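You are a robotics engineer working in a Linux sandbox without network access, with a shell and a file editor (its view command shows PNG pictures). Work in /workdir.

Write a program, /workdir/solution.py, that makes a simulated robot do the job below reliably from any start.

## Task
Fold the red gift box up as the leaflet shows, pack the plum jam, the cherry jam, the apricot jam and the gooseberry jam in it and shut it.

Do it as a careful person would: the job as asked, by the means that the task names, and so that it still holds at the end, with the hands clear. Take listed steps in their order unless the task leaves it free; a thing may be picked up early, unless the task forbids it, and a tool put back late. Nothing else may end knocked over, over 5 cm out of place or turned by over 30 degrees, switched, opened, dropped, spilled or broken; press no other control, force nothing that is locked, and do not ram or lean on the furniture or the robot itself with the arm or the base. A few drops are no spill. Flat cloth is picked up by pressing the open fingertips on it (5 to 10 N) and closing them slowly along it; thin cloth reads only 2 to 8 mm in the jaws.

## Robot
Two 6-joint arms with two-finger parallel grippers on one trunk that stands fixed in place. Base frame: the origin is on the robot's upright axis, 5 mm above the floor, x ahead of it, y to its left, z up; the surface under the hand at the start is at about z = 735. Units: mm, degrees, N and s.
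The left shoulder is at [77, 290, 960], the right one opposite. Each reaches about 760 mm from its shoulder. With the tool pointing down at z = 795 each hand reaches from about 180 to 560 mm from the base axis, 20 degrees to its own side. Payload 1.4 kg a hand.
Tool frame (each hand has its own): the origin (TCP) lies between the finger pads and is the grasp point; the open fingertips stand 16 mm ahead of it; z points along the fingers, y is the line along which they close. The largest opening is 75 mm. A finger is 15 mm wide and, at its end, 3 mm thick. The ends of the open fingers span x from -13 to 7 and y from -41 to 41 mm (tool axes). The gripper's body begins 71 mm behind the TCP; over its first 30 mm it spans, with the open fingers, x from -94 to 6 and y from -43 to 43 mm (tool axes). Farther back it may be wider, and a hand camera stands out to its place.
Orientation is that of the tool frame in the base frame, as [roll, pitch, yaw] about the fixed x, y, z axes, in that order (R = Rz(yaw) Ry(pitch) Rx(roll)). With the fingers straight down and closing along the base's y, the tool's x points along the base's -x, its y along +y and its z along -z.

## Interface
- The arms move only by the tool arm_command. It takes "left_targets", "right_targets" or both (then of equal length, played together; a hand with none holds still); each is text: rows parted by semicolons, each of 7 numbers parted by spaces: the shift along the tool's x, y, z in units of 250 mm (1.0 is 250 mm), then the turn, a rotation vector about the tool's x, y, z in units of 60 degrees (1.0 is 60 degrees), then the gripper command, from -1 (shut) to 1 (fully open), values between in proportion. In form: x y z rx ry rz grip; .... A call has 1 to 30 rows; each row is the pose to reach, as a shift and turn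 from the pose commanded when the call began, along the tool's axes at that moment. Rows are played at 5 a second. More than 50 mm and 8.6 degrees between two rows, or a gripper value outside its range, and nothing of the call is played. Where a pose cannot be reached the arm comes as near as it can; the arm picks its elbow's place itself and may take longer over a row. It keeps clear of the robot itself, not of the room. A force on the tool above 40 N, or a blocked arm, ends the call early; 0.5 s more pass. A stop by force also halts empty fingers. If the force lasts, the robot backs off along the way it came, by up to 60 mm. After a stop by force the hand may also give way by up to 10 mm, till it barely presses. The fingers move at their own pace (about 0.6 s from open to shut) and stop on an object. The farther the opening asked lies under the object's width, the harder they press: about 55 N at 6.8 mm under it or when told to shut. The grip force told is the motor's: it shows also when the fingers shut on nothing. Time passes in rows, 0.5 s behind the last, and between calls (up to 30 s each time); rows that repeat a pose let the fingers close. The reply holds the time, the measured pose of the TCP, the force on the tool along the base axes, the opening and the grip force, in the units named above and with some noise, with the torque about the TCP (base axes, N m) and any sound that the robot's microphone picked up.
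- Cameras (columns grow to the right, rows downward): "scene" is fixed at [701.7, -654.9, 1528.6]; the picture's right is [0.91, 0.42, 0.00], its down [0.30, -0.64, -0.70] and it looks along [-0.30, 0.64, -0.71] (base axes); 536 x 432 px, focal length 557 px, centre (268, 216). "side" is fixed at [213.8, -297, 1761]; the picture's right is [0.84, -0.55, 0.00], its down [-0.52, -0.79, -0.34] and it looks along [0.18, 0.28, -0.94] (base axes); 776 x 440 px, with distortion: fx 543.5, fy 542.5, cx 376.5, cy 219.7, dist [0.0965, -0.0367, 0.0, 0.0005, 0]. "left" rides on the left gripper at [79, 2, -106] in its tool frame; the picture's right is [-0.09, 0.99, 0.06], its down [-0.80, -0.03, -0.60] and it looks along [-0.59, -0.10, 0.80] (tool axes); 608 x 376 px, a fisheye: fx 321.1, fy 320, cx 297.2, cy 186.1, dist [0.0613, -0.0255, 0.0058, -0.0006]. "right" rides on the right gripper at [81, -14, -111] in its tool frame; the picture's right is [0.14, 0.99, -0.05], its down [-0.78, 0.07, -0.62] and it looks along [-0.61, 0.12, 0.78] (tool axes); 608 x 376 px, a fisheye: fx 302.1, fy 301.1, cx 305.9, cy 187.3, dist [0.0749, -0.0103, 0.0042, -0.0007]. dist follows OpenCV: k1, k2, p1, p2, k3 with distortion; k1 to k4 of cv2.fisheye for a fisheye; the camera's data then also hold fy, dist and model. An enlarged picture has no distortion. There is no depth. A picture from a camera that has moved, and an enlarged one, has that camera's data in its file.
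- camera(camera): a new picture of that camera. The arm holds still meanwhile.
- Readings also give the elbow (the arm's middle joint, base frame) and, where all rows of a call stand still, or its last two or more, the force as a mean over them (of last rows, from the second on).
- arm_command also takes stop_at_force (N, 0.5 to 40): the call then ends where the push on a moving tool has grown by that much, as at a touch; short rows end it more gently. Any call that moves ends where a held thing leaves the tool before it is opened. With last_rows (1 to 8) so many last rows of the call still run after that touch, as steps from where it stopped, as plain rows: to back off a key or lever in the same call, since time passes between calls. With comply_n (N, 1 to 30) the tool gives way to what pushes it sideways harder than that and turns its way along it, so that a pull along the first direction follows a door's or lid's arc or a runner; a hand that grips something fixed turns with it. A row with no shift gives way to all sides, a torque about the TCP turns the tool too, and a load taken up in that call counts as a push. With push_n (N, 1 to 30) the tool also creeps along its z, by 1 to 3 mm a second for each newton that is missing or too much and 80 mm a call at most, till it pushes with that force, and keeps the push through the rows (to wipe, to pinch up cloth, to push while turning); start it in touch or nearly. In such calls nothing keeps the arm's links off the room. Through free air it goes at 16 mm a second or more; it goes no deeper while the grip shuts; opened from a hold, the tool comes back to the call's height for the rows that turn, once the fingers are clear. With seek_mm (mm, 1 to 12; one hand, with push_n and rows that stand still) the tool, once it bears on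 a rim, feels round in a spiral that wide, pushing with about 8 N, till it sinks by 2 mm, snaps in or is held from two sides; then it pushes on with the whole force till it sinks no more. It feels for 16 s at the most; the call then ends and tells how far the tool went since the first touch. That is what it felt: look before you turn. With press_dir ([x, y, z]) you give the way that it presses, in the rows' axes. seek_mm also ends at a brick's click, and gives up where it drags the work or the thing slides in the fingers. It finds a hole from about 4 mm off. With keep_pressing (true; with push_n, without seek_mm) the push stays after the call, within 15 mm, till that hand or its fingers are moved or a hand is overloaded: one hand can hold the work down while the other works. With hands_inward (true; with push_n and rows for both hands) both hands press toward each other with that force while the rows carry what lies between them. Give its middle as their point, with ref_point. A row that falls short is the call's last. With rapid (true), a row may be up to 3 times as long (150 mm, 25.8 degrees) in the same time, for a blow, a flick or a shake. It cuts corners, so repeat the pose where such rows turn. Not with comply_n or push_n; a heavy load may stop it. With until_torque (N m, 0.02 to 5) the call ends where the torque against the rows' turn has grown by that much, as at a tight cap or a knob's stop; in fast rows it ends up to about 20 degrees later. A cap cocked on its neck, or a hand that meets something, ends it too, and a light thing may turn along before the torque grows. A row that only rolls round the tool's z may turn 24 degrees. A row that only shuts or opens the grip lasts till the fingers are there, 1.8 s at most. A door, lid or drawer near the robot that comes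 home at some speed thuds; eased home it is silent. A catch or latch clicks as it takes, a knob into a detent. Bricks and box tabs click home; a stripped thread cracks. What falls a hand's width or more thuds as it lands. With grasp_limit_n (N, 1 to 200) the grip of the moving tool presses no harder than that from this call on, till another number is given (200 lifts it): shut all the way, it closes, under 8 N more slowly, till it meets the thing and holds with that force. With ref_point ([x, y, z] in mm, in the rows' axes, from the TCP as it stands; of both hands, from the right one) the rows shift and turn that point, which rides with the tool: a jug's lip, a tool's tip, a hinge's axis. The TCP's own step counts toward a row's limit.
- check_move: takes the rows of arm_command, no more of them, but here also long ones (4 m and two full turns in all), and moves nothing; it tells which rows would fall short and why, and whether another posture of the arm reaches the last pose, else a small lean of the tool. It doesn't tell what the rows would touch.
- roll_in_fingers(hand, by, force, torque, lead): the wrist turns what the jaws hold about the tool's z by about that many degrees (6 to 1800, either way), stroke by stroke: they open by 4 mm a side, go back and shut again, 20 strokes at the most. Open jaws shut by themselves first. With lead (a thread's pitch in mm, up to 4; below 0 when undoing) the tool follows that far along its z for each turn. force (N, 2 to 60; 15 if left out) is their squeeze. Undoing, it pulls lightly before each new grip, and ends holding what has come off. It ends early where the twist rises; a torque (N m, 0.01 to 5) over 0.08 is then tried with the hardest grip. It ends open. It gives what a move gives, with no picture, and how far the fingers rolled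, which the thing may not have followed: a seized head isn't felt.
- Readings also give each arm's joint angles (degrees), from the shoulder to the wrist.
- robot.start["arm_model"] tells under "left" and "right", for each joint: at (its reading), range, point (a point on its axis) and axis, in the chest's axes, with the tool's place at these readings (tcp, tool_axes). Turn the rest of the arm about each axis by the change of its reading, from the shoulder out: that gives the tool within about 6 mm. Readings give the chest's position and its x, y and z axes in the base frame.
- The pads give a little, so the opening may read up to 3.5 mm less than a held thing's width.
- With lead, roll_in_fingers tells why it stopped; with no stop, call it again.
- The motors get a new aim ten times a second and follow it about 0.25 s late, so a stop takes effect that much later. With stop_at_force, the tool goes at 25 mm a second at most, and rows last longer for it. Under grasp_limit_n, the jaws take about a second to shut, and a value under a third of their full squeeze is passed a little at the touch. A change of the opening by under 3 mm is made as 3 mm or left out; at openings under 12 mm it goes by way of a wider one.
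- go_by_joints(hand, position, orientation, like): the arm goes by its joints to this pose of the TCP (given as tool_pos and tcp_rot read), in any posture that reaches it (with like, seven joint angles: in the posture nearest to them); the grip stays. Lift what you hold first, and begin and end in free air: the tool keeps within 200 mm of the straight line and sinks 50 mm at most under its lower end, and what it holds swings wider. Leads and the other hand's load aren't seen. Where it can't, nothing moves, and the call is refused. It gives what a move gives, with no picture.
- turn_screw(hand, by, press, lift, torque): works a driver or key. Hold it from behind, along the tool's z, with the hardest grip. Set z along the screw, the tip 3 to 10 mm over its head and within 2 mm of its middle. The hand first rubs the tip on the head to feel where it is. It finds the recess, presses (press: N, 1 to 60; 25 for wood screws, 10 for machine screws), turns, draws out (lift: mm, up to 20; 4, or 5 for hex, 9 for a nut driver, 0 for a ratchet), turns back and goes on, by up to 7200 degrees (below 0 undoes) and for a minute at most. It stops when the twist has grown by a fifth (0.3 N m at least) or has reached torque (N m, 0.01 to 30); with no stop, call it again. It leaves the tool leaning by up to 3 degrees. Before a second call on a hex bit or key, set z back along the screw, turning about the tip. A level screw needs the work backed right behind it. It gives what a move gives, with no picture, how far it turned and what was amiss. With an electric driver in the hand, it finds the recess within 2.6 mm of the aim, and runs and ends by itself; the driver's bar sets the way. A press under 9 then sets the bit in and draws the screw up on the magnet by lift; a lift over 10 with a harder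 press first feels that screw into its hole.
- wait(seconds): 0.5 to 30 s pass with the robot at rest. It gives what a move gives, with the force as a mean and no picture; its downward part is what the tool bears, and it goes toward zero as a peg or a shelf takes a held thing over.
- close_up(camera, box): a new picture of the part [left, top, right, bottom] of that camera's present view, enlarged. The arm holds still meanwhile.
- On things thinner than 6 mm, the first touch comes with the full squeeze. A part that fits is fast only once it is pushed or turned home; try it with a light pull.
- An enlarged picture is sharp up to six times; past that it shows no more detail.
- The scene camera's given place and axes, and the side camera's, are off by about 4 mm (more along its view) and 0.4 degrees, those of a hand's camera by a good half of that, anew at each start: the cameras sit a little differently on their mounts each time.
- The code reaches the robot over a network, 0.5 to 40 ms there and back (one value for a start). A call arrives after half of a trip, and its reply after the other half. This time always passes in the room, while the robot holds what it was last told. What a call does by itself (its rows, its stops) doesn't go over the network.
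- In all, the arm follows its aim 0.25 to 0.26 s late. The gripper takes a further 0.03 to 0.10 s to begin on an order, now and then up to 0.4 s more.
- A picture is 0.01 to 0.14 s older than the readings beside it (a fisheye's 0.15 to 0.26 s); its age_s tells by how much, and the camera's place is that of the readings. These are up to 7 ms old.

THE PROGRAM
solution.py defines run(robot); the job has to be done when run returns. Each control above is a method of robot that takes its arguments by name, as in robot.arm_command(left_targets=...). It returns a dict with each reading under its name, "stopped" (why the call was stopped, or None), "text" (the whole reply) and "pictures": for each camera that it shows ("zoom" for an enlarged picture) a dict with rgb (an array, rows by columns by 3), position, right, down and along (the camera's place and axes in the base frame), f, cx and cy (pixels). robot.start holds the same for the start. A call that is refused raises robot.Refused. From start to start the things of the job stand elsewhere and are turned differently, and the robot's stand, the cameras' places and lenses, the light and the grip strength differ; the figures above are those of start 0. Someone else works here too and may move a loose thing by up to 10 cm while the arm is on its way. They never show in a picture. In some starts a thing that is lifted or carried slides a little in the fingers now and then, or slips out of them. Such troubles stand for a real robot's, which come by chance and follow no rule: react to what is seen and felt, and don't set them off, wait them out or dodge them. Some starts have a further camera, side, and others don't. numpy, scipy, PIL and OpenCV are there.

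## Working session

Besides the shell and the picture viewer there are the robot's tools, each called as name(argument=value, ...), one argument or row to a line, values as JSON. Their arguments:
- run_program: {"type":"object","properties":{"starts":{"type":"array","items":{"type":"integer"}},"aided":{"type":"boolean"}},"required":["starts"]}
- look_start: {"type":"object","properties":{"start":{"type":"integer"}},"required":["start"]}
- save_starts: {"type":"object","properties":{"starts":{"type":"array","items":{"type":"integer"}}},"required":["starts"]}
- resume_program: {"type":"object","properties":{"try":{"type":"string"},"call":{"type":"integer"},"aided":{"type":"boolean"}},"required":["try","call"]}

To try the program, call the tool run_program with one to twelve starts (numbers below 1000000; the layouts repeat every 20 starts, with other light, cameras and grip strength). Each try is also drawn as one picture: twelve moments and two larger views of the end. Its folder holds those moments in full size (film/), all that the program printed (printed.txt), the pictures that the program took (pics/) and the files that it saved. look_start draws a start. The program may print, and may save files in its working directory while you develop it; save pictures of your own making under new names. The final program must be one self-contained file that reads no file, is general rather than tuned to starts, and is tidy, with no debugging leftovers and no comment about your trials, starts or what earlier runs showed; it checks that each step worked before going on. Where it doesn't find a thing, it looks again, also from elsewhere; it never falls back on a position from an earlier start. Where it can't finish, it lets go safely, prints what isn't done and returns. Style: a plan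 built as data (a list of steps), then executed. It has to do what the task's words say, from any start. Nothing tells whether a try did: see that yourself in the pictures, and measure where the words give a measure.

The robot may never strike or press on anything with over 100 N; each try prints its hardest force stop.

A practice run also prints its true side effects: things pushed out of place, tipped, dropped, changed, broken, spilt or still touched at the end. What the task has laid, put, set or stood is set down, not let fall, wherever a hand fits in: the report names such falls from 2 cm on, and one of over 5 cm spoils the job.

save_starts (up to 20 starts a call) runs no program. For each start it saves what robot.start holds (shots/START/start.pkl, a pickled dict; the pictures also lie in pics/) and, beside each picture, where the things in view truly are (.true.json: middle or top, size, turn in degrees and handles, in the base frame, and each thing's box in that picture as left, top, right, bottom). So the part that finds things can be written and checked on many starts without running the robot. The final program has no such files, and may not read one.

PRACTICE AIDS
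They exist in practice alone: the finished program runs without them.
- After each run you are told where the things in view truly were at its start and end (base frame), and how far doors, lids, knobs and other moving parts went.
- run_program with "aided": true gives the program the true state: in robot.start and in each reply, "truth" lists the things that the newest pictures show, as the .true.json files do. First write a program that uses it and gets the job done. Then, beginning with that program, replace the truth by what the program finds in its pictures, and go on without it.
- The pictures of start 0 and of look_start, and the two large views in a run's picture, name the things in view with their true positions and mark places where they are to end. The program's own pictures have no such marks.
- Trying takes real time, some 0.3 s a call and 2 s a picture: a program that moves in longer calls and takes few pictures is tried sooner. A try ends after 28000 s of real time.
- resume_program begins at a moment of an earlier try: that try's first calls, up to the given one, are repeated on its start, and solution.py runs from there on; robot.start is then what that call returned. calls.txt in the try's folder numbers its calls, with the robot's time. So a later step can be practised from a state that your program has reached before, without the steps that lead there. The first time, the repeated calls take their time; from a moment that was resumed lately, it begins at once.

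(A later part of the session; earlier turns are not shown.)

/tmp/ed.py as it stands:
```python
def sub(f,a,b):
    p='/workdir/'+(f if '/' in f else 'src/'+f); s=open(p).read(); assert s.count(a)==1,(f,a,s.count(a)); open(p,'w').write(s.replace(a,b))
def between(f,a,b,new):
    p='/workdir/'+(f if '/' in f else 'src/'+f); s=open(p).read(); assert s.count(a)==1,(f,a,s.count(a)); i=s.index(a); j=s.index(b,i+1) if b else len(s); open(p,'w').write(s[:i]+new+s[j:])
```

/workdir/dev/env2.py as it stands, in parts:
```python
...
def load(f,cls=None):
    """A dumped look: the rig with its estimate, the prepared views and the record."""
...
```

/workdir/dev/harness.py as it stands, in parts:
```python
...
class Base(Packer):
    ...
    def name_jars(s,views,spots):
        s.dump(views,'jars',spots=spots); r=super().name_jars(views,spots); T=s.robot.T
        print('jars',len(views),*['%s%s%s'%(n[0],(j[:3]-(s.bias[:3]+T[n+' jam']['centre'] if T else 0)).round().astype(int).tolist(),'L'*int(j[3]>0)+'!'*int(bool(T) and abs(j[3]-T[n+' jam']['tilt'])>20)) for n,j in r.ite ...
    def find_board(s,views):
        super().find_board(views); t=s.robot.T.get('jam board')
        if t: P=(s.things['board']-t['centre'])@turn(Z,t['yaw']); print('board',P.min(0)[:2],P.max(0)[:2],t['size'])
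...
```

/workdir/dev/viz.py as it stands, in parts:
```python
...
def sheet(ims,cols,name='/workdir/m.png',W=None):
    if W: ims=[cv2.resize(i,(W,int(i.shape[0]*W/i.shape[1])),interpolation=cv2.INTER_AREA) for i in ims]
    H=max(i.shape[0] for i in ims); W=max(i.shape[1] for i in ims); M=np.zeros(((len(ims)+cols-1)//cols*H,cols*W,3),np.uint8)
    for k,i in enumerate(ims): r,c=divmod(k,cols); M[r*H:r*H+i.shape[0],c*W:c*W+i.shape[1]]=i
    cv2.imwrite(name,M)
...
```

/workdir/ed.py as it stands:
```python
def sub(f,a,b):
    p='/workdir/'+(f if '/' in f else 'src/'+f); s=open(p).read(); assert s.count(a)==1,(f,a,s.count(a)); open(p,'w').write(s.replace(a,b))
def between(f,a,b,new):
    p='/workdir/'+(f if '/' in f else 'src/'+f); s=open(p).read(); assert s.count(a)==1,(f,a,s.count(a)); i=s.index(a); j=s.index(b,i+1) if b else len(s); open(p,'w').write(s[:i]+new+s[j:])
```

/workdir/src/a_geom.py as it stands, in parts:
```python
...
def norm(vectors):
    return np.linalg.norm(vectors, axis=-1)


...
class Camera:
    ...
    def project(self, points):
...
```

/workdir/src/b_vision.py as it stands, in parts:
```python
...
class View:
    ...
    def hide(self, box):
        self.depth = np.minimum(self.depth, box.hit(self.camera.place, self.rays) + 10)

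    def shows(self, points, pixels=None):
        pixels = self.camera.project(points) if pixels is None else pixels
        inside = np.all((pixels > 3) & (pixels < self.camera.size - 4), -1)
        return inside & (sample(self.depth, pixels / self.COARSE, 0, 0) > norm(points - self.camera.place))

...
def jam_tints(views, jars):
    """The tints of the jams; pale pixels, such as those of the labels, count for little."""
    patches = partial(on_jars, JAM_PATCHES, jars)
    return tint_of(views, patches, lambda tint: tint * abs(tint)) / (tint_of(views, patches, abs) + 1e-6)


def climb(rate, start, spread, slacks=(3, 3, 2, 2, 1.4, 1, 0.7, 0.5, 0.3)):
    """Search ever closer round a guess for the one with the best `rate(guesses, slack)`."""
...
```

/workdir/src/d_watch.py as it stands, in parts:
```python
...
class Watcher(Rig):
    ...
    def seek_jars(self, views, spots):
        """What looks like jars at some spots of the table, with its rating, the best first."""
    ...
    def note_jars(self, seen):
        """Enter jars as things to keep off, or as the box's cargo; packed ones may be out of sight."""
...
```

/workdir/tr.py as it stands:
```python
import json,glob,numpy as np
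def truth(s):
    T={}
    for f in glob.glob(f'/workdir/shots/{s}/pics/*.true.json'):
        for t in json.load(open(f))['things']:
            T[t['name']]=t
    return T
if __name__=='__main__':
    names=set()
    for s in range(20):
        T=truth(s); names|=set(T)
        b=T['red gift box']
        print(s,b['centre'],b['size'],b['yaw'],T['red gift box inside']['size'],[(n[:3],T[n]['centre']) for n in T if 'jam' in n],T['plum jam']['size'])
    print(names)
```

```bash
cd /workdir; cat dev/harness.py dev/x7.py dev/env2.py; cat lg.sh mk.sh; free -m; nproc
```

```text
# ---- dev harness
import pickle,time,os
np.set_printoptions(suppress=True,precision=1,linewidth=200)
TN={'front':'front wall','top':'wall top','inner':'inner wall','back':'back wall','lid':'lid','flap':'lid flap','left wing':'left lid wing','right wing':'right lid wing'}
AB={n:(''.join(w[0] for w in n.split()).upper() if ' ' in n else n) for n in HINGES}
class Spy:
    def __init__(s,robot,n=0):
        s.r=robot; s.start=robot.start; s.Refused=robot.Refused; s.n=n; s.T={}; s.note(robot.start); s.k=0
    def note(s,r):
        now={t['name']:t for t in r.get('truth',[])}; s.T.update(now)
        if 'red gift box lid' in now and 'red gift box back wall' not in now and 'red gift box' in s.T:
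            _,v,z=s.box().local(np.array(now['red gift box lid']['pivot'])); s.T['red gift box back wall']={'now':atan2d(z,-76.6-v)}
    def __getattr__(s,k):
        f=getattr(s.r,k)
        def g(**kw):
            s.n+=1; r=f(**kw); s.note(r)
            if 'out of reach' in r['text']: print([l for l in r['text'].split('\n') if 'reach' in l][0][-110:])
            for l in r['text'].split('\n'):
                if 'sound' in l or 'click' in l or 'thud' in l: print('  ~',l[:80])
            return r
        return g
    def box(s):
        b=s.T['red gift box']
        return Box(b['centre'],wrap(b['yaw']-180),{n:s.T.get('red gift box '+TN.get(n,n),{'now':0})['now'] for n in HINGES})
def plain(o):
    if isinstance(o,Aim): return ('Aim',tuple(o))
    if isinstance(o,dict): return {k:plain(v) for k,v in o.items()}
    return o
def unplain(o):
    if isinstance(o,tuple) and len(o)==2 and isinstance(o[0],str) and o[0]=='Aim': return Aim(*o[1])
    if isinstance(o,dict): return {k:unplain(v) for k,v in o.items()}
    return o
def checkpoint(g,name):
    d={k:v for k,v in g.__dict__.items() if k not in('robot','arms','hands','world','views','last')}
    d['reading']={k:v for k,v in d['reading'].items() if k not in('pictures','truth')}
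    pickle.dump(dict(n=g.robot.n,g=plain(d),hands={h:plain(v.__dict__) for h,v in g.hands.items()},mean=g.world.mean,cov=g.world.cov,T=g.robot.T),open(f'ck{g.robot.n}.pkl','wb')); print(f'[ck {g.robot.n} {name}]')
def restore(cls,robot,path):
    if not path: return cls(Spy(robot))
    d=pickle.load(open('/workdir/runs/%s/ck%d.pkl'%path,'rb')); g=cls(Spy(robot,d['n'])); d['g'].pop('obstacles',0); g.__dict__.update(unplain(d['g'])); g.robot.T={**d['T'],**g.robot.T}
    for h in HANDS: g.hands[h].__dict__.update(unplain(d['hands'][h]))
    g.world.mean,g.world.cov=d['mean'].copy(),d['cov']; return g
def show(g,tag,h=None,end='\n'):
    s=g.robot
    if not s.T: return
    b=s.box(); old=s.__dict__.get('old',{}); tl=s.T['red gift box']['tilt']
    new={'box':'%d,%d,%d'%(b.place[0],b.place[1],b.yaw)+(' tilt%d'%tl if tl else ''),**{AB[n]:'%d'%round(v) for n,v in b.angles.items()}}; s.old=new
    t=' '.join(f'{k}={v}' for k,v in new.items() if old.get(k,'0')!=v)
    if h: a=g.where(h,g.hands[h].aim.finger); t+=' %s(%d,%d,%d g%d)'%(h[0],*b.local(a.point).round(),round(a.gap))
    print(tag,t,end=end)
def cheat(g,names=HINGES,pose=True):
    b=g.robot.box(); w=g.world
    if pose:
        for i,v in((0,b.place[0]),(1,b.place[1]),(3,b.yaw)): w.forget(i,v+g.__dict__.get('bias',np.zeros(4))[i],1)
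    for n in names: w.forget(w.slot[n],b.angles[n],.5)
def shoot(g,src,around=None):
    v=g.snap(src,around); cv2.imwrite('s%02d.png'%g.robot.k,v.picture['rgb'][...,::-1]); g.robot.k+=1
def dumpviews(vs,name,**kw):
    pickle.dump(dict(views=[(v.source,v.picture,v.joints,v.gaps) for v in vs],**kw),open(name+'.pkl','wb'))
class Base(Packer):
    verbose=True
    def trace(s,tag,h=None):
        if s.verbose: show(s,'%s:'%(round(tag) if not isinstance(tag,str) else tag),h,end='|')
    def dump(s,views,kind,**kw):
        if views: dumpviews(views,'%s%04d'%(kind,s.robot.n),mean=s.world.mean.copy(),cov=s.world.cov.copy(),T=s.robot.T,bias=s.__dict__.get('bias',np.zeros(4)),things=s.things,cargo=s.cargo,jars=s.jars,jar_size=s.jar_size,**kw)
    def real(s): return hasattr(s.robot.r,'camera')
    def survey(s):
        super().survey()
        if s.robot.T: b=s.robot.box(); s.bias=s.world.mean[:4]-np.r_[b.place,b.yaw]; print('bias',s.bias); show(s,'')
    def name_jars(s,views,spots):
        s.dump(views,'jars',spots=spots); r=super().name_jars(views,spots); T=s.robot.T
        print('jars',len(views),*['%s%s%s'%(n[0],(j[:3]-(s.bias[:3]+T[n+' jam']['centre'] if T else 0)).round().astype(int).tolist(),'L'*int(j[3]>0)+'!'*int(bool(T) and abs(j[3]-T[n+' jam']['tilt'])>20)) for n,j in r.items()]); return r
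    def find_board(s,views):
        super().find_board(views); t=s.robot.T.get('jam board')
        if t: P=(s.things['board']-t['centre'])@turn(Z,t['yaw']); print('board',P.min(0)[:2],P.max(0)[:2],t['size'])
    def snap(s,*a):
        v=s.last=super().snap(*a); return v
    def spot_jar(s,h,n):
        try: p=super().spot_jar(h,n)
        finally: s.dump([s.last],'spot',jar=n)
        if s.robot.T: print('spot',h,p-s.bias[:3]-s.robot.T[n+' jam']['centre'],end=' ')
        return p
class J(Base):
    """Takes the pictures, but goes by the truth."""
    def look(s,*names):
        around=s.world.box.cloud(); vs=[s.snap(src,np.vstack([around,around+40*Z])) for src in s.fixed]
        before=s.world.mean.copy(),s.world.cov.copy(); cheat(s)
        for h in HANDS:
            with suppress(NoRoom): vs.append(s.glance(h,names))
            s.park(h)
        s.dump(vs,'look',names=names,before=before); cheat(s); show(s,'\nlook')
def steps(g,a=0,b=99):
    for k,step in list(enumerate(PLAN))[a:b]:
        t=time.process_time(); print('\n==',k,step.title); ok=carry_out(g,step); print('cpu %.0f'%(time.process_time()-t),end=' '); checkpoint(g,k)
        if not ok: print('FAILED',k,step.title); return False
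    return True
import sys,traceback,contextlib
def logged(f):
    t0=time.time()
    with open('log.txt','w') as o, contextlib.redirect_stdout(o):
        try: r=f()
        except Exception: r=traceback.format_exc()[-500:]; print(traceback.format_exc())
    print(r,time.strftime('%T'),'%.0fs'%(time.time()-t0), [l for l in open('log.txt') if 'FAILED' in l])
def pick_ck(robot,*cks):
    """The checkpoint whose time matches this resumed moment."""
    if robot.start['t']<1: return None
    return min(cks,key=lambda c:abs(pickle.load(open('/workdir/runs/%s/ck%d.pkl'%c,'rb'))['g']['reading']['t']-robot.start['t']))
def run(robot):
    g=restore(J,robot,None); logged(lambda: steps(g))
import sys,glob,pickle,time; sys.path.insert(0,'/workdir')
for f in sorted(glob.glob('/workdir/src/[a-y]_*.py')): exec(compile(open(f).read(),f,'exec'))
np.set_printoptions(suppress=True,precision=1,linewidth=200)
from tr import truth
SAVED=list(range(20))+list(range(20,420,21))
def shot(s): return pickle.load(open(f'/workdir/shots/{s}/start.pkl','rb'))
exec(open('/workdir/dev/viz.py').read())

class Fake:
    def __init__(s,n=16): s.start=shot(n)
def offline(cls,n=16):
    g=cls(Fake(n)); g.world.mean[2]=736.
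    for h in HANDS:
        q=g.solve(h,g.parked(h)); r=np.zeros(7); r[JOINTS]=q*g.arms[h].signs+[0,0,90,90,90,0]; g.reading[h+'_joint angles']=r
    return g
FLAT={n:0 for n in HINGES}
def why(g,h,aims,other=None):
    for a in aims:
      q0=g.solve(h,a)
      for q in([q0,q0+g.give(h,q0,a)] if a.force.any() else [q0]):
        r=arm_balls(g.arms[h].forward(q),a.gap); body=r[14:]; m=HANDS[h=='left']
        o=arm_balls(g.arms[m].forward(g.solve(m,other) if other else g.joints(m)),other.gap if other else 0)
        print(h[0],q.round(),'slack %d shelf %d mate %d table %d'%(g.arms[h].slack(q),gap_to_shelf(r),gap_between(r,o),np.min(body[:,2]-body[:,3])-736))

class DryRobot:
    """Plays calls on the kinematic model only."""
    class Refused(Exception): pass
    def __init__(s,n=16): s.start=shot(n); s.g=None
    def arm_command(s,**k):
        h='left' if 'left_targets' in k else 'right'; r=np.array(k[h+'_targets'].split(';')[-1].split(),float); a=s.g.arms[h]; f=a.forward(s.g.hands[h].told)
        q=a.inverse(f.tcp+f.tool@r[:3]*250,f.tool@turn(r[3:6],60)); j=np.zeros(7); j[JOINTS]=q*a.signs+[0,0,90,90,90,0]
        return {'stopped':None,'text':'',h+'_joint angles':j,h+'_finger_gap':(r[6]+1)*37.5}
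    def wait(s,**k): return {'stopped':None,'text':''}
    go_by_joints=wait
def dry(x,n=16):
    G=globals(); exec(open('/workdir/dev/harness.py').read(),G); exec(compile(open(f'/workdir/dev/{x}.py').read(),x,'exec'),G)
    rs=G['restore']; r=DryRobot(n)
    def restore2(*a): r.g=G['g']=rs(*a); return r.g
    G['restore']=restore2; G['checkpoint']=lambda *a:None
    G['run'](r)

def load(f,cls=None):
    """A dumped look: the rig with its estimate, the prepared views and the record."""
    d=pickle.load(open(f,'rb')); s=int(re.search(r'start(\d+)',f)[1]); g=(cls or Packer)(Fake(s%20)); w=g.world; w.mean,w.cov=d['mean'].copy(),d['cov'].copy()
    d0=pickle.load(open(sorted(glob.glob(f.rsplit('/',1)[0]+'/look*.pkl'))[0],'rb')); b=d0['T']['red gift box']
    if 'bias' not in d:
        d['bias']=d0['before'][0][:4]-np.r_[b['centre'],wrap(b['yaw']-180)]; w.mean[[0,1,3]]+=d['bias'][[0,1,3]]
    vs=[View(*v) for v in d['views']]
    for v in vs: w.prepare(v,w.box.cloud())
    return g,vs,d
grep -v '^$' runs/$1/log.txt | sed 's/: *[lr]([^)]*)|//g; s/ [lr]([^)]*)//g' | cut -c1-${2:-300}
if [ -z "$1" ]; then cat src/*.py > solution.py; else cat src/[a-y]_*.py dev/harness.py dev/$1.py > solution.py; fi
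python3 -m py_compile solution.py
               total        used        free      shared  buff/cache   available
Mem:            3984         354        2947          13         914        3630
Swap:              0           0           0
2
```

```bash
cd /workdir; ls runs/071_start11; cat runs/071_start11/printed.txt; dmesg 2>/dev/null | tail -3; cat /sys/fs/cgroup/memory.events 2>/dev/null; sh lg.sh 071_start0 260 | sed -n '/== 8/,$p'; echo; sh lg.sh 071_start15 200 | sed -n '/== 16/,$p'; grep -n "stopped" runs/071_start6/log.txt | cut -c1-300
```

```text
calls.txt
ck40.pkl
film
film.png
jars0074.pkl
log.txt
pics
printed.txt
solution.py
== 8 raise the front wall
-4: box=369,-14,-10|-40: top=2 inner=2|4: top=4 inner=4|8: top=6 inner=6|12: top=1 inner=0|
look 
-4: box=369,-11,-10|-40: top=2 inner=2|4: top=5 inner=4|8: top=7 inner=7|12: top=1 inner=0|16
look 
-4: box=370,-8,-10|-40: top=2 inner=2|4: top=4 inner=4|8: top=7 inner=7|12: top=1 inner=0|
look 
-4: box=370,-4,-10|-40: top=2 inner=2|4: top=4 inner=4|8: top=6 inner=6|12: box=370,-5,-10 top=1 inner=0|
look box=371,-4,-10
-4: box=371,-1,-10 LBE=79|-40: top=2 inner=2|4: top=4 inner=4|8: top=6 inner=6|12: top=1 inner=0|
look 
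-4: box=372,2,-10|-40: top=2 inner=2|4: top=4 inner=4|8: top=7 inner=7|12: top=10 inner=9|16: box=372,3,-10 top=0 inner=0|
look 
-4: box=372,6,-10|-4: top=1|0: top=2 inner=1|4: top=4 inner=4|8: top=6 inner=6|12: top=1 inner=0|
look box=373,7,-9
cpu 3 [ck 708 8]
FAILED 8 raise the front wall

== 16 pack the plum jam
spot left [ 7.  -0.2 -0.5] down
look 
jars 10 c[3, -2, -2] p[2, 0, -1] a[4, 0, -2] g[0, -2, 0]
spot left [ 2.7  0.4 -1.5] down
look 
jars 8 c[4, -2, -2] a[4, 0, -2] g[1, 0, -1] p[-1, 0, 2]
cpu 17 [ck 1031 16]
== 17 pack the cherry jam
spot right [ 8.1  3.2 -1.8] down
look box=358,-13,-6
jars 8 a[5, 0, -1] g[2, -1, -1] p[-3, 0, 4] c[-2, -1, 2]
cpu 7 [ck 1074 17]
== 18 pack the apricot jam
spot left [ 7.9  2.7 -1.2] down: back=40|
look back=41
jars 8 a[1, -1, 0] g[-1, -2, 0] c[-1, 1, 0] p[0, 0, 1]
spot left [1.6 0.8 0. ] down
look 
jars 6 a[0, 0, 3] g[0, -1, 0] c[-2, -1, 3] p[0, 0, 4]
cpu 13 [ck 1162 18]
== 19 pack the gooseberry jam
spot right [ 0.5 -3.  -0.1]   ~ heard: thud
pack the gooseberry jam: the right arm stopped: stopped in row 10 (right hand): the held thing left the tool; the commanded pose is now the measured one
look 
jars 6 a[0, 1, 2] c[-2, -1, 3] p[-1, 0, 3]
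jars 11 a[0, 2, -2] g[2, 0, -1]L p[0, 0, 0] c[0, 0, 0]
spot right [ 2.9 -2.1 -0.6] down
look 
jars 5 a[0, 0, 3] p[0, -1, 2] g[-1, -1, -1]L c[-1, -1, 2]
spot right [ 0.2 -2.7 -0.9] down
look 
jars 5 a[0, 0, 3] p[0, 1, 2] c[0, -1, 1]
jars 11 a[0, 2, -1] p[0, 0, 1] g[1, -1, 0]L c[0, 0, 1]
spot right [ 1.1 -2.8  0.3] down
look 
jars 5 a[0, 0, 2] p[0, 0, 3] c[-2, 0, 3]
jars 11 a[1, 2, 0] p[0, 0, 1] c[0, -1, 0]
pack the gooseberry jam: not all of the jams are in sight
pack the gooseberry jam: the gooseberry jam isn't in sight
look 
jars 4 a[1, 0, 2] p[-1, 0, 3] c[-1, -1, 2]
jars 11 a[1, 2, -1] p[0, 0, 1] c[0, 0, 0]
pack the gooseberry jam: not all of the jams are in sight
pack the gooseberry jam: the gooseberry jam isn't in sight
look 
jars 4 a[0, 1, 2] p[0, 0, 2] c[0, -1, 0]
jars 11 a[1, 2, -1] p[0, 0, 2] c[0, 0, 2]
pack the gooseberry jam: not all of the jams are in sight
pack the gooseberry jam: the gooseberry jam isn't in sight
look 
jars 4 a[0, 1, 2] p[0, 0, 2] c[-1, 0, 1]
jars 11 a[0, 2, -1] p[0, 0, 2] c[-1, 0, 1]
pack the gooseberry jam: not all of the jams are in sight
pack the gooseberry jam: the gooseberry jam isn't in sight
look 
jars 4 a[1, 0, 1] p[0, 0, 3] c[-1, 0, 3]
jars 11 a[0, 2, 0] p[0, 0, 2] c[0, 1, 0]
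pack the gooseberry jam: not all of the jams are in sight
pack the gooseberry jam: the gooseberry jam isn't in sight
look 
jars 4 a[0, 1, 2] p[0, 0, 1] c[-1, 0, 1]
jars 11 a[0, 2, -1] p[0, 0, 1] c[0, 0, -2]
pack the gooseberry jam: not all of the jams are in sight
cpu 115 [ck 1643 19]
FAILED 19 pack the gooseberry jam
81::  l(-56,121,78 g50)|: front=84 top=20 inner=29 LS=80 LFE=88 RS=80 RFE=88 l(-59,67,76 g50)|: front=91 top=32 inner=58 LFE=96 RFE=96 l(-59,85,29 g47)|: top=28 inner=74 LS=81 LFE=94 RS=81 RFE=94 l(-58,79,35 g37)|: top=26 inner=96 LS=83 LFE=92 RS=83 RFE=92 l(-58,78,39 g24)|: inner=106 LS=84 RS=84 l(
```

```bash
cd /workdir; sed -n '/== 8/,$p' runs/071_start0/log.txt | head -4 | cut -c1-900; echo; for s in 12 6 15; do sed -n '/== 8/,$p' runs/071_start$s/log.txt | sed -n 2p | cut -c1-600; done; echo; sed -n '/== 8/,$p' runs/070_start0/log.txt 2>/dev/null| sed -n 2p | cut -c1-600; ls runs | tail -20 | tr '\n' ' '; sed -n 81,84p runs/071_start6/log.txt | cut -c300-900; grep -n "down" runs/071_start15/log.txt | tail -3
```

```text
== 8 raise the front wall
-4: box=369,-14,-10 l(-5,115,-2 g69)|-4:  l(-5,115,-2 g67)|0: top=2 inner=2 l(-4,114,-1 g67)|4: top=4 inner=4 l(-4,113,-1 g67)|8: top=6 inner=6 l(-3,113,-1 g66)|12: top=1 inner=0 l(-3,113,-1 g48)|
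look 
-4: box=369,-11,-10 l(-5,114,-2 g68)|-4:  l(-5,114,-2 g68)|0: top=2 inner=2 l(-3,114,-1 g68)|4: top=5 inner=4 l(-2,112,0 g68)|8: top=7 inner=7 l(-2,112,-1 g68)|12: top=1 inner=0 l(-2,112,0 g50)|16:  l(-2,112,0 g24)|

-4: box=346,-50,-11 RFE=80 l(-3,115,0 g70)|-4:  l(-3,115,0 g70)|0: top=1 inner=1 l(-3,115,1 g69)|4: top=4 inner=4 l(-3,114,1 g69)|8: top=6 inner=6 l(-3,113,1 g69)|12: top=9 inner=9 l(-3,113,1 g68)|16: top=12 inner=12 l(-3,112,1 g68)|20: top=14 inner=15 l(-3,112,1 g66)|24: inner=20 LS=84 LFE=85 l(-3,111,1 g66)|28: box=347,-52,-10 inner=26 LS=86 LFE=86 l(-4,115,1 g62)|28: top=0 inner=8 LS=87 LFE=85 l(-4,117,1 g56)|
-4: box=361,-15,-8 RFE=80 l(-6,115,-1 g70)|-4:  l(-6,115,-1 g70)|0: top=2 inner=2 l(-5,114,-1 g70)|4: top=4 inner=4 l(-5,114,-1 g69)|8: top=7 inner=7 l(-5,113,0 g69)|12: top=10 inner=10 l(-5,112,0 g68)|16: top=13 inner=13 l(-5,113,0 g67)|20: top=14 inner=16 l(-5,112,0 g66)|24: inner=22 l(-5,112,0 g66)|28: inner=28 l(-4,113,0 g63)|28: top=13 inner=29 l(-4,113,0 g63)|
-4: box=360,-14,-7 l(-5,114,-3 g70)|-4:  l(-5,114,-3 g70)|0: top=1 inner=1 l(-4,113,-2 g70)|4: top=4 inner=4 l(-4,112,-1 g69)|8: top=6 inner=6 l(-4,112,-1 g69)|12: top=8 inner=8 l(-3,111,-1 g69)|16: top=11 inner=11 l(-3,111,-1 g68)|20: top=13 inner=14 l(-2,110,-1 g68)|24: top=14 inner=18 l(-3,110,-1 g67)|28: top=0 inner=2 l(-3,112,-1 g19)|

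068_start9 069_start15 070_start1 070_start11 070_start12 070_start15 070_start17 070_start2 070_start6 070_start9 071_start0 071_start11 071_start12 071_start13 071_start15 071_start17 071_start2 071_start6 071_start7 071_start9 8,77,41 g20)|: front=90 top=31 inner=115 LS=85 LFE=90 RS=85 RFE=90 l(-58,73,45 g15)|: top=34 inner=118 LS=86 RS=86 l(59,75,81 g13)|: top=35 inner=124 LS=87 RS=87 l(60,76,78 g11)|: top=40 l(59,78,75 g11)|roll the front wall over till it locks: the left arm stopped: stopped in row 3 (left hand): the force on the tool passed its limit at 67 N (the readings are from after the stop); the commanded pose is now the measured one


op=56 inner=121 LS=88 RS=88 l(-58,79,18 g10)|: box=358,-14,-9 top=57 inner=120 l(-60,76,25 g10)|: box=359,-14,-9 top=58 l(56,76,65 g10)|:  l(56,75,64 g10)|: inner=119 l(56,75,63 g10)|: top=70 inner=109 l(56,75,61 g10)|  ~ heard: click, click
148:spot right [ 2.9 -2.1 -0.6] down:  r(144,-60,1 g41)|
151:spot right [ 0.2 -2.7 -0.9] down:  r(144,-68,2 g41)|
155:spot right [ 1.1 -2.8  0.3] down:  r(139,-71,4 g41)|
```

```bash
cd /workdir; cat dev/viz.py; cat > dev/an48.py <<'E'
exec(open('/workdir/dev/env2.py').read())
import resource
for f in sorted(glob.glob('runs/071_start15/jars1[2-3]*.pkl')):
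    d=pickle.load(open(f,'rb')); t=d['T']['gooseberry jam']; print(f,len(d['views']),t['centre'],t['tilt'],t.get('yaw'),{k:v for k,v in d['jars'].items()})
g,vs,d=load('runs/071_start11/jars0074.pkl'); print(resource.getrusage(0).ru_maxrss/1e3)
r=g.name_jars(vs,d['spots']); print(resource.getrusage(0).ru_maxrss/1e3); g.note_jars(r); g.find_board(vs); print(resource.getrusage(0).ru_maxrss/1e3)
E
python3 dev/an48.py
```

```text
def overlay(w,view,box=None,scale=1,dots=True):
    box=box or w.box; im=view.picture['rgb'][...,::-1].copy()
    im=(255*(im/255)**.7).astype(np.uint8)
    if view.depth is not None:
        d=cv2.resize(view.depth,None,fx=4,fy=4,interpolation=cv2.INTER_NEAREST)[2:im.shape[0]+2,2:im.shape[1]+2]; im[d<5e3]=im[d<5e3]*.8+np.array([40,0,0])
    im=cv2.resize(im,None,fx=scale,fy=scale,interpolation=cv2.INTER_AREA)
    for n in PANELS:
        for q in view.camera.project(box.on(n,RIMS[n][0][::2])): cv2.circle(im,tuple(int(v) for v in np.clip(((q+.5)*scale-.5).round(),-1e4,1e4)),0,(0,255,255),-1)
    return im
def sheet(ims,cols,name='/workdir/m.png',W=None):
    if W: ims=[cv2.resize(i,(W,int(i.shape[0]*W/i.shape[1])),interpolation=cv2.INTER_AREA) for i in ims]
    H=max(i.shape[0] for i in ims); W=max(i.shape[1] for i in ims); M=np.zeros(((len(ims)+cols-1)//cols*H,cols*W,3),np.uint8)
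    for k,i in enumerate(ims): r,c=divmod(k,cols); M[r*H:r*H+i.shape[0],c*W:c*W+i.shape[1]]=i
    cv2.imwrite(name,M)
def scatter(pts,title='',W=230,H=190,yl=None):
    im=np.full((H,W,3),255,np.uint8); a=np.array([p[:2] for p in pts],float); lo,hi=a.min(0),a.max(0)+1e-6
    if yl: lo[1],hi[1]=yl
    P=lambda x,y:(int(8+(x-lo[0])/(hi[0]-lo[0])*(W-16)),int(H-8-(y-lo[1])/(hi[1]-lo[1])*(H-26)))
    if yl:
        for y in np.arange(np.ceil(lo[1]*2)/2,hi[1]+.01,.5): cv2.line(im,P(lo[0],y),P(hi[0],y),(0,0,0) if y==0 else (210,210,210))
    for p in pts: cv2.circle(im,P(*p[:2]),2,p[2] if len(p)>2 else (0,0,200),-1)
    cv2.putText(im,'%s x%.1f..%.1f y%.1f..%.1f'%(title,lo[0],hi[0],lo[1],hi[1]),(2,11),0,.36,(0,0,0)); cv2.rectangle(im,(0,0),(W-1,H-1),(0,0,0)); return im
runs/071_start15/jars1200.pkl 6 [549.0, -43.0, 753.0] 90 -94.0 {'gooseberry': array([ 632.3, -159.2,  759. ,    0. ,    0. ,   42.1,   42.9])}
runs/071_start15/jars1231.pkl 11 [549.0, -43.0, 753.0] 90 -94.0 {}
runs/071_start15/jars1270.pkl 5 [498.0, -95.0, 753.0] 90 25.0 {'gooseberry': array([503.3, -92. , 751.7,  90. ,  -4. ,  42.4,  43.2])}
runs/071_start15/jars1309.pkl 5 [490.0, -98.0, 753.0] 90 101.0 {'gooseberry': array([497. , -93.3, 751.7,  90. , 114.5,  41.9,  42.9])}
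runs/071_start15/jars1340.pkl 11 [490.0, -98.0, 753.0] 90 101.0 {}
runs/071_start15/jars1377.pkl 5 [484.0, -102.0, 753.0] 90 101.0 {'gooseberry': array([490.1, -96.1, 751.7,  90. , 189.7,  41.6,  42.3])}Traceback (most recent call last):
  File "/workdir/dev/an48.py", line 5, in <module>
    g,vs,d=load('runs/071_start11/jars0074.pkl'); print(resource.getrusage(0).ru_maxrss/1e3)
           ~~~~^^^^^^^^^^^^^^^^^^^^^^^^^^^^^^^^^
  File "<string>", line 45, in load
IndexError: list index out of range
```

```bash
cd /workdir; python3 - <<'E'
exec(open('/workdir/ed.py').read())
sub('dev/env2.py',"""    d0=pickle.load(open(sorted(glob.glob(f.rsplit('/',1)[0]+'/look*.pkl'))[0],'rb')); b=d0['T']['red gift box']
    if 'bias' not in d:
""","""    if 'bias' not in d:
        d0=pickle.load(open(sorted(glob.glob(f.rsplit('/',1)[0]+'/look*.pkl'))[0],'rb')); b=d0['T']['red gift box']
""")
E
cat > dev/an48.py <<'E'
exec(open('/workdir/dev/env2.py').read())
import resource
g,vs,d=load('runs/071_start11/jars0074.pkl'); print(resource.getrusage(0).ru_maxrss/1e3)
r=g.name_jars(vs,d['spots']); print(resource.getrusage(0).ru_maxrss/1e3); g.note_jars(r); g.find_board(vs); print(resource.getrusage(0).ru_maxrss/1e3)
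f=sorted(glob.glob('runs/071_start15/jars14*.pkl'))[0]; print(f)
g,vs,d=load(f); g.jar_size=d['jar_size']; t=d['T']['gooseberry jam']; print(t)
c=np.array(t['centre'])+d['bias'][:3]; ims=[]
for v in vs: v.hide(g.world.box)
jar=np.r_[c,90,t['yaw']+90,g.jar_size]
for v in vs:
    p=v.camera.project(c); im=np.pad(v.picture['rgb'][...,::-1],((200,200),(200,200),(0,0)))
    if v.shows(c[None])[0] or np.all((p>0)&(p<v.camera.size)):
        r=int(60*v.camera.focal[0]/norm(c-v.camera.place)); x,y=(p+200).astype(int); ims.append(cv2.resize(im[y-r:y+r,x-r:x+r],(220,220))); cv2.putText(ims[-1],v.source+str(v.shows(c[None])),(2,12),0,.5,(0,255,0))
sheet(ims,5)
print(climb(partial(g.rate_jars,vs),jar,[2.5,2.5,2.5,0,11,1.2,1.2]))
for r,j in g.seek_jars(vs,d['spots']): print('%.2f'%r,j,abs(jam_tints(vs,j[None])),np.angle(jam_tints(vs,j[None]),True))
E
python3 dev/an48.py
```

```text
212.028
646.632
1202.408
runs/071_start15/jars1408.pkl
{'name': 'gooseberry jam', 'centre': [484.0, -102.0, 753.0], 'size': [43.0, 43.0, 42.0], 'yaw': 101.0, 'tilt': 90, 'foot_top_z': [727.0, 778.0]}
(np.float64(0.3450246697743385), array([ 484.6, -100.4,  751.5,   90. ,  191.1,   41.5,   42.9]))
0.42 [325.6  27.6 754.7   0.    0.   42.4  39.5] [0.5] [20.7]
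0.39 [323.7 -29.2 756.    0.    0.   42.1  41.7] [0.3] [-17.9]
0.37 [388.9 -52.9 754.3   0.    0.   41.8  43.2] [0.5] [-5.3]
0.35 [ 483.9 -100.3  752.    90.   191.    42.    42.1] [0.4] [29.8]
0.24 [286.3  49.8 754.2  90.  172.1  41.3  42.2] [0.3] [12.4]
0.19 [274.4 -66.1 753.7  90.  176.6  44.4  40.3] [0.4] [11.]
0.19 [280.6   9.9 753.2  90.  174.6  43.3  41.4] [0.4] [9.3]
```

View /workdir/m.png

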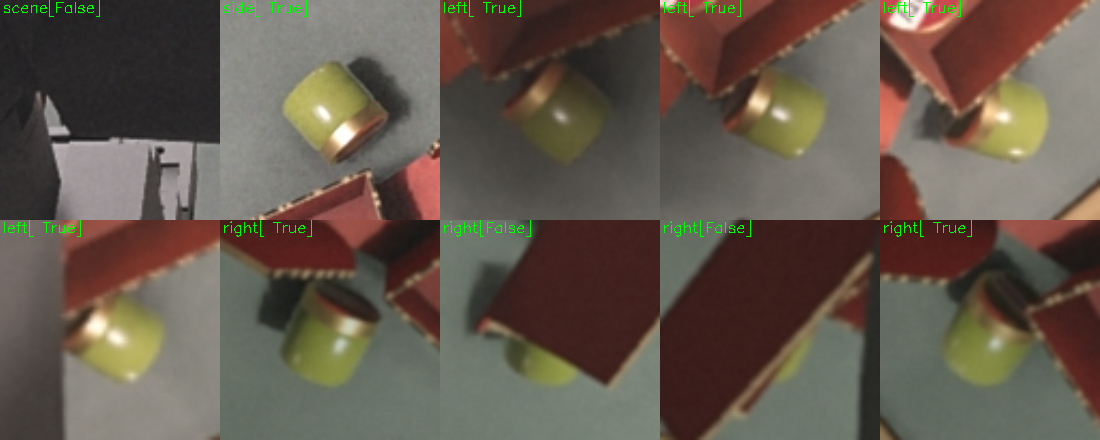

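```bash
cd /workdir; for d in $(ls -d runs/0[56]*_start0 runs/070*); do if [ -f $d/log.txt ]; then l=$(grep -A1 "raise the front\|raise front\|raise_front" $d/log.txt | sed -n 2p | sed 's/box=[^ ]* //g; s/[LR][SFB]E*=[0-9]* //g' | cut -c1-420); [ -n "$l" ] && echo "$d $l"; fi; done; diff <(sed -n '/def pinch(self/,/def raise_side/p' runs/070_start1/solution.py) <(sed -n '/def pinch(self/,/def raise_side/p' src/f_fold.py); grep -n "^PIN\|^ROLLS\|^SPAN" runs/070_start1/solution.py; python3 - <<'E'
import json,glob
for s in (0,3,7,12):
    print(s,sorted({t['name'] for f in glob.glob(f'/workdir/shots/{s}/pics/*.true.json') for t in (lambda j:j if isinstance(j,list) else j.get('things',[]))(json.load(open(f))) if 'gift' not in t['name']}))
E
```

```text
runs/070_start1 -3: l(-6,112,-1 g72)|-3:  l(-6,113,-1 g71)|0: top=1 l(-5,112,1 g71)|4: top=3 inner=3 l(-5,111,1 g71)|8: top=6 inner=6 l(-5,111,1 g71)|12: top=9 inner=9 l(-4,110,2 g70)|16: top=12 inner=12 l(-4,110,2 g70)|20: top=14 inner=15 l(-4,109,2 g69)|24: inner=20 l(-5,109,2 g68)|28: inner=26 l(-5,110,1 g66)|28: inner=27 l(-5,109,1 g66)|
runs/070_start15 -3: l(-4,112,-2 g71)|-3:  l(-4,113,-2 g71)|0: top=1 l(-3,112,-2 g70)|4: top=4 inner=4 l(-4,111,-2 g70)|8: top=7 inner=7 l(-3,111,-1 g70)|12: top=10 inner=10 l(-2,110,-1 g69)|16: top=12 inner=12 l(-3,110,-1 g69)|20: top=15 inner=15 l(-2,109,-1 g68)|24: inner=21 l(-2,111,-1 g65)|28: top=14 inner=26 l(-3,115,-1 g62)|28: top=13 inner=27 l(-2,119,-1 g59)|
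runs/070_start17 -3: l(-1,113,-1 g69)|-3:  l(-1,113,-1 g69)|0: top=1 inner=1 l(1,113,2 g69)|4: top=4 inner=4 l(0,112,2 g69)|8: top=6 inner=6 l(0,112,1 g68)|12: top=9 inner=9 l(-1,111,0 g68)|16: top=12 inner=12 l(-1,112,0 g68)|20: top=14 inner=15 l(0,111,1 g66)|24: inner=20 l(-1,111,1 g65)|28: top=0 inner=5 l(-1,118,2 g55)|28: inner=4 l(-1,118,1 g36)|
runs/070_start2 -3: l(-5,114,-2 g69)|-3:  l(-5,114,-2 g69)|0: top=1 inner=1 l(-4,113,-1 g69)|4: top=4 inner=4 l(-4,112,-1 g69)|8: top=7 inner=7 l(-4,112,-1 g68)|12: top=9 inner=9 l(-4,111,-1 g68)|16: top=12 inner=12 l(-4,110,-1 g67)|20: top=14 inner=14 l(-4,111,0 g66)|24: inner=20 l(-4,113,-1 g62)|28: top=10 inner=25 l(-5,125,-1 g51)|28: inner=26 l(-5,125,-1 g50)|
1c1
<     def pinch(self, ways, spare=(), least=0, dwell=0):
---
>     def pinch(self, ways, spare=(), least=0, dwell=0, further=()):
4,6c4,6
<         hand, start = way.hand, way.aims[1]
<         self.move(hand, start.shifted(7 * Z), rest=0)
<         self.settle(hand, way.style.out)
---
>         hand, (_, beside, start, *_), pinch = way.hand, way.aims, way.style
>         self.move(hand, beside, start.shifted(7 * Z), rest=0)
>         self.settle(hand, pinch.out)
8,9c8,12
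<         for roll in ROLLS:
<             self.move(hand, way.style.aim(roll, min(self.gap(hand), SPAN)), rest=0, jaws=0, grasp_limit_n=SQUEEZE)
---
>         rolls = ROLLS + [roll for roll in further if self.room(hand, [pinch.aim(roll)], spare=spare) > 0]
>         creep = []
>         for roll in rolls + rolls[-1:]:
>             squeeze = max(8, SQUEEZE - PIN / 2 * sind(roll))  # the push on the pin helps to close the jaws
>             self.move(hand, pinch.aim(roll, min(self.gap(hand), SPAN)), rest=0, jaws=0, grasp_limit_n=squeeze)
11c14,15
<             if self.gap(hand) < least:
---
>             creep.append(self.where(hand, pinch.finger).point @ pinch.out)
>             if self.gap(hand) < max(least, 40 * (roll >= ROLLS[-1])) or creep[-1] > min(creep) + 5:
13,14c17
<         if dwell:
<             self.wait(dwell)
---
>         self.wait(max(dwell, 0.5))
1138:SPAN = 69.0  # between the pinning fingertip and the edge that the other one pinches
1139:PIN, SQUEEZE = 28.0, 15.0
1140:ROLLS = (-3, -3, 0, 4, 8, 12, 16, 20, 24, 28, 28)
0 ['apricot jam', 'cherry jam', 'gooseberry jam', 'plum jam']
3 ['apricot jam', 'cherry jam', 'gooseberry jam', 'plum jam']
7 ['apricot jam', 'cherry jam', 'gooseberry jam', 'plum jam']
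12 ['apricot jam', 'cherry jam', 'gooseberry jam', 'plum jam']ls: cannot access 'runs/0[56]*_start0': No such file or directory
```

```bash
cd /workdir; for d in runs/070* runs/071_start{6,12,15}; do sed -n '/== 9/,/== 10/p' $d/log.txt | grep "g50" | sed 's/box=[^ ]* //g; s/[LR][SFB]E*=[0-9]* //g; s/front=/f/g; s/top=/t/g; s/inner=/i/g; s/l(-*[0-9]*,/(/g; s/: *//g' | cut -c1-330 | sed "s/^/${d:5}: /"; done
```

```text
070_start1: (115,79 g50)|f79 t41 (64,76 g50)|f91 t65 i30 (79,24 g47)|f90 t77 i40 (79,24 g38)|t96 i53 (77,23 g23)|t98 i61 (77,24 g18)|t70 i108 (73,27 g10)|(74,64 g10)|(74,64 g10)|(74,63 g10)|(74,63 g10)|(74,63 g10)|(76,58 g10)|
070_start1: f51 (82,68 g49)|f58 i62 (57,60 g50)|f75 i67 (84,21 g47)|f84 t61 i74 (79,15 g38)|f88 t72 i89 (78,15 g22)|f90 t70 i109 (78,17 g10)|(74,24 g10)|(73,64 g10)|(72,64 g10)|(72,63 g10)|(73,63 g10)|(74,62 g10)|(75,58 g10)|
070_start1: (82,68 g50)|f58 t50 i62 (57,61 g50)|f75 t51 i66 (83,21 g47)|f85 t61 i75 (78,16 g37)|f88 t71 i88 (77,15 g23)|f90 t72 i109 (78,16 g8)|t71 (74,20 g8)|(73,63 g8)|(73,63 g8)|(73,63 g8)|(74,62 g8)|t72 (74,62 g8)|i108 (75,57 g8)|  ~ heardclick, click
070_start15: (117,77 g50)|f81 t10 i53 (61,78 g50)|f91 t18 i86 (81,21 g47)|f89 t16 i103 (80,26 g37)|t21 i112 (79,29 g28)|t32 i115 (80,30 g22)|f90 t47 i123 (76,32 g12)|t50 (75,68 g11)|t52 i121 (77,63 g11)|t53 (76,62 g11)|t55 i120 (76,61 g11)|t67 i110 (76,58 g11)|t70 i107 (77,56 g11)|
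070_start15: (86,68 g50)|f63 (57,62 g50)|f76 t39 i80 (85,19 g47)|f84 t47 i91 (82,14 g37)|f89 t53 i108 (80,13 g21)|f90 t60 i118 (81,14 g10)|t61 i117 (78,24 g10)|(74,64 g10)|t63 i115 (73,62 g10)|t67 i112 (73,61 g10)|t69 i109 (73,60 g10)|(73,58 g10)|t70 (74,54 g10)|
070_start15: (84,67 g50)|f63 (57,62 g50)|f76 i79 (85,18 g47)|f84 t48 i89 (82,14 g37)|f89 t53 i107 (78,15 g21)|f90 t62 i118 (79,15 g9)|t64 i116 (78,21 g10)|i115 (75,63 g9)|t70 i110 (75,62 g10)|t75 i105 (74,60 g10)|  ~ heardclick, click
070_start17: f51 (115,78 g50)|f82 t22 i38 (60,76 g50)|f91 t38 i63 (78,24 g47)|t36 i88 (76,22 g37)|f90 i107 (76,25 g26)|f89 t46 i114 (76,25 g18)|f90 t56 i121 (73,26 g10)|i120 (73,66 g10)|t58 (73,65 g10)|t62 i117 (73,65 g10)|  ~ heardclick, click
070_start2: (123,77 g50)|f81 t23 i27 (65,77 g50)|f91 t36 i54 (81,27 g47)|f90 t30 i81 (76,30 g37)|f91 t26 i101 (75,35 g25)|f90 t29 i109 (75,37 g20)|f89 t37 i115 (70,42 g15)|f90 t40 i119 (71,79 g12)|t44 i122 (74,74 g11)|t50 (75,63 g11)|t53 i120 (74,62 g11)|  ~ heardclick, click
071_start6: (121,78 g50)|f84 t20 i29 (67,76 g50)|f91 t32 i58 (85,29 g47)|t28 i74 (79,35 g37)|t26 i96 (78,39 g24)|i106 (77,41 g20)|f90 t31 i115 (73,45 g15)|t34 i118 (75,81 g13)|t35 i124 (76,78 g11)|t40 (78,75 g11)|roll the front wall over till it locksthe left arm stoppedstopped in row 3 (left hand)the force on the tool passed its limit at 6
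071_start6: (95,74 g50)|f63 t24 i77 (59,66 g50)|f80 t26 i88 (84,22 g47)|f88 t32 i101 (80,16 g39)|f90 t40 i117 (79,18 g22)|t56 i121 (79,18 g10)|t57 i120 (76,25 g10)|t58 (76,65 g10)|(75,64 g10)|i119 (75,63 g10)|t70 i109 (75,61 g10)|  ~ heardclick, click
071_start12: (123,76 g50)|f81 t8 i51 (67,77 g50)|f91 t16 i88 (81,22 g47)|f89 t15 i106 (80,26 g37)|f90 t20 i113 (78,29 g28)|f89 t33 i116 (79,30 g22)|f90 t50 i122 (75,31 g11)|t52 (76,68 g11)|t58 i121 (76,66 g8)|(75,65 g8)|(75,65 g8)|(75,63 g8)|(76,59 g8)|14t69 i109 (78,58 g14)|9t70 i110 (76,58 g9)|  ~ heardclick, click
071_start15: (125,76 g50)|f84 t20 (68,77 g50)|f91 t28 i61 (88,29 g47)|i70 (79,34 g38)|f90 t16 i100 (78,37 g28)|f91 t18 i107 (78,39 g26)|f89 t25 i113 (72,43 g19)|f90 t31 i117 (74,79 g15)|t35 i122 (75,77 g13)|t40 i124 (77,73 g11)|t49 i122 (79,61 g12)|t52 i121 (78,60 g11)|t70 i109 (77,56 g10)|  ~ heardclick, click
```

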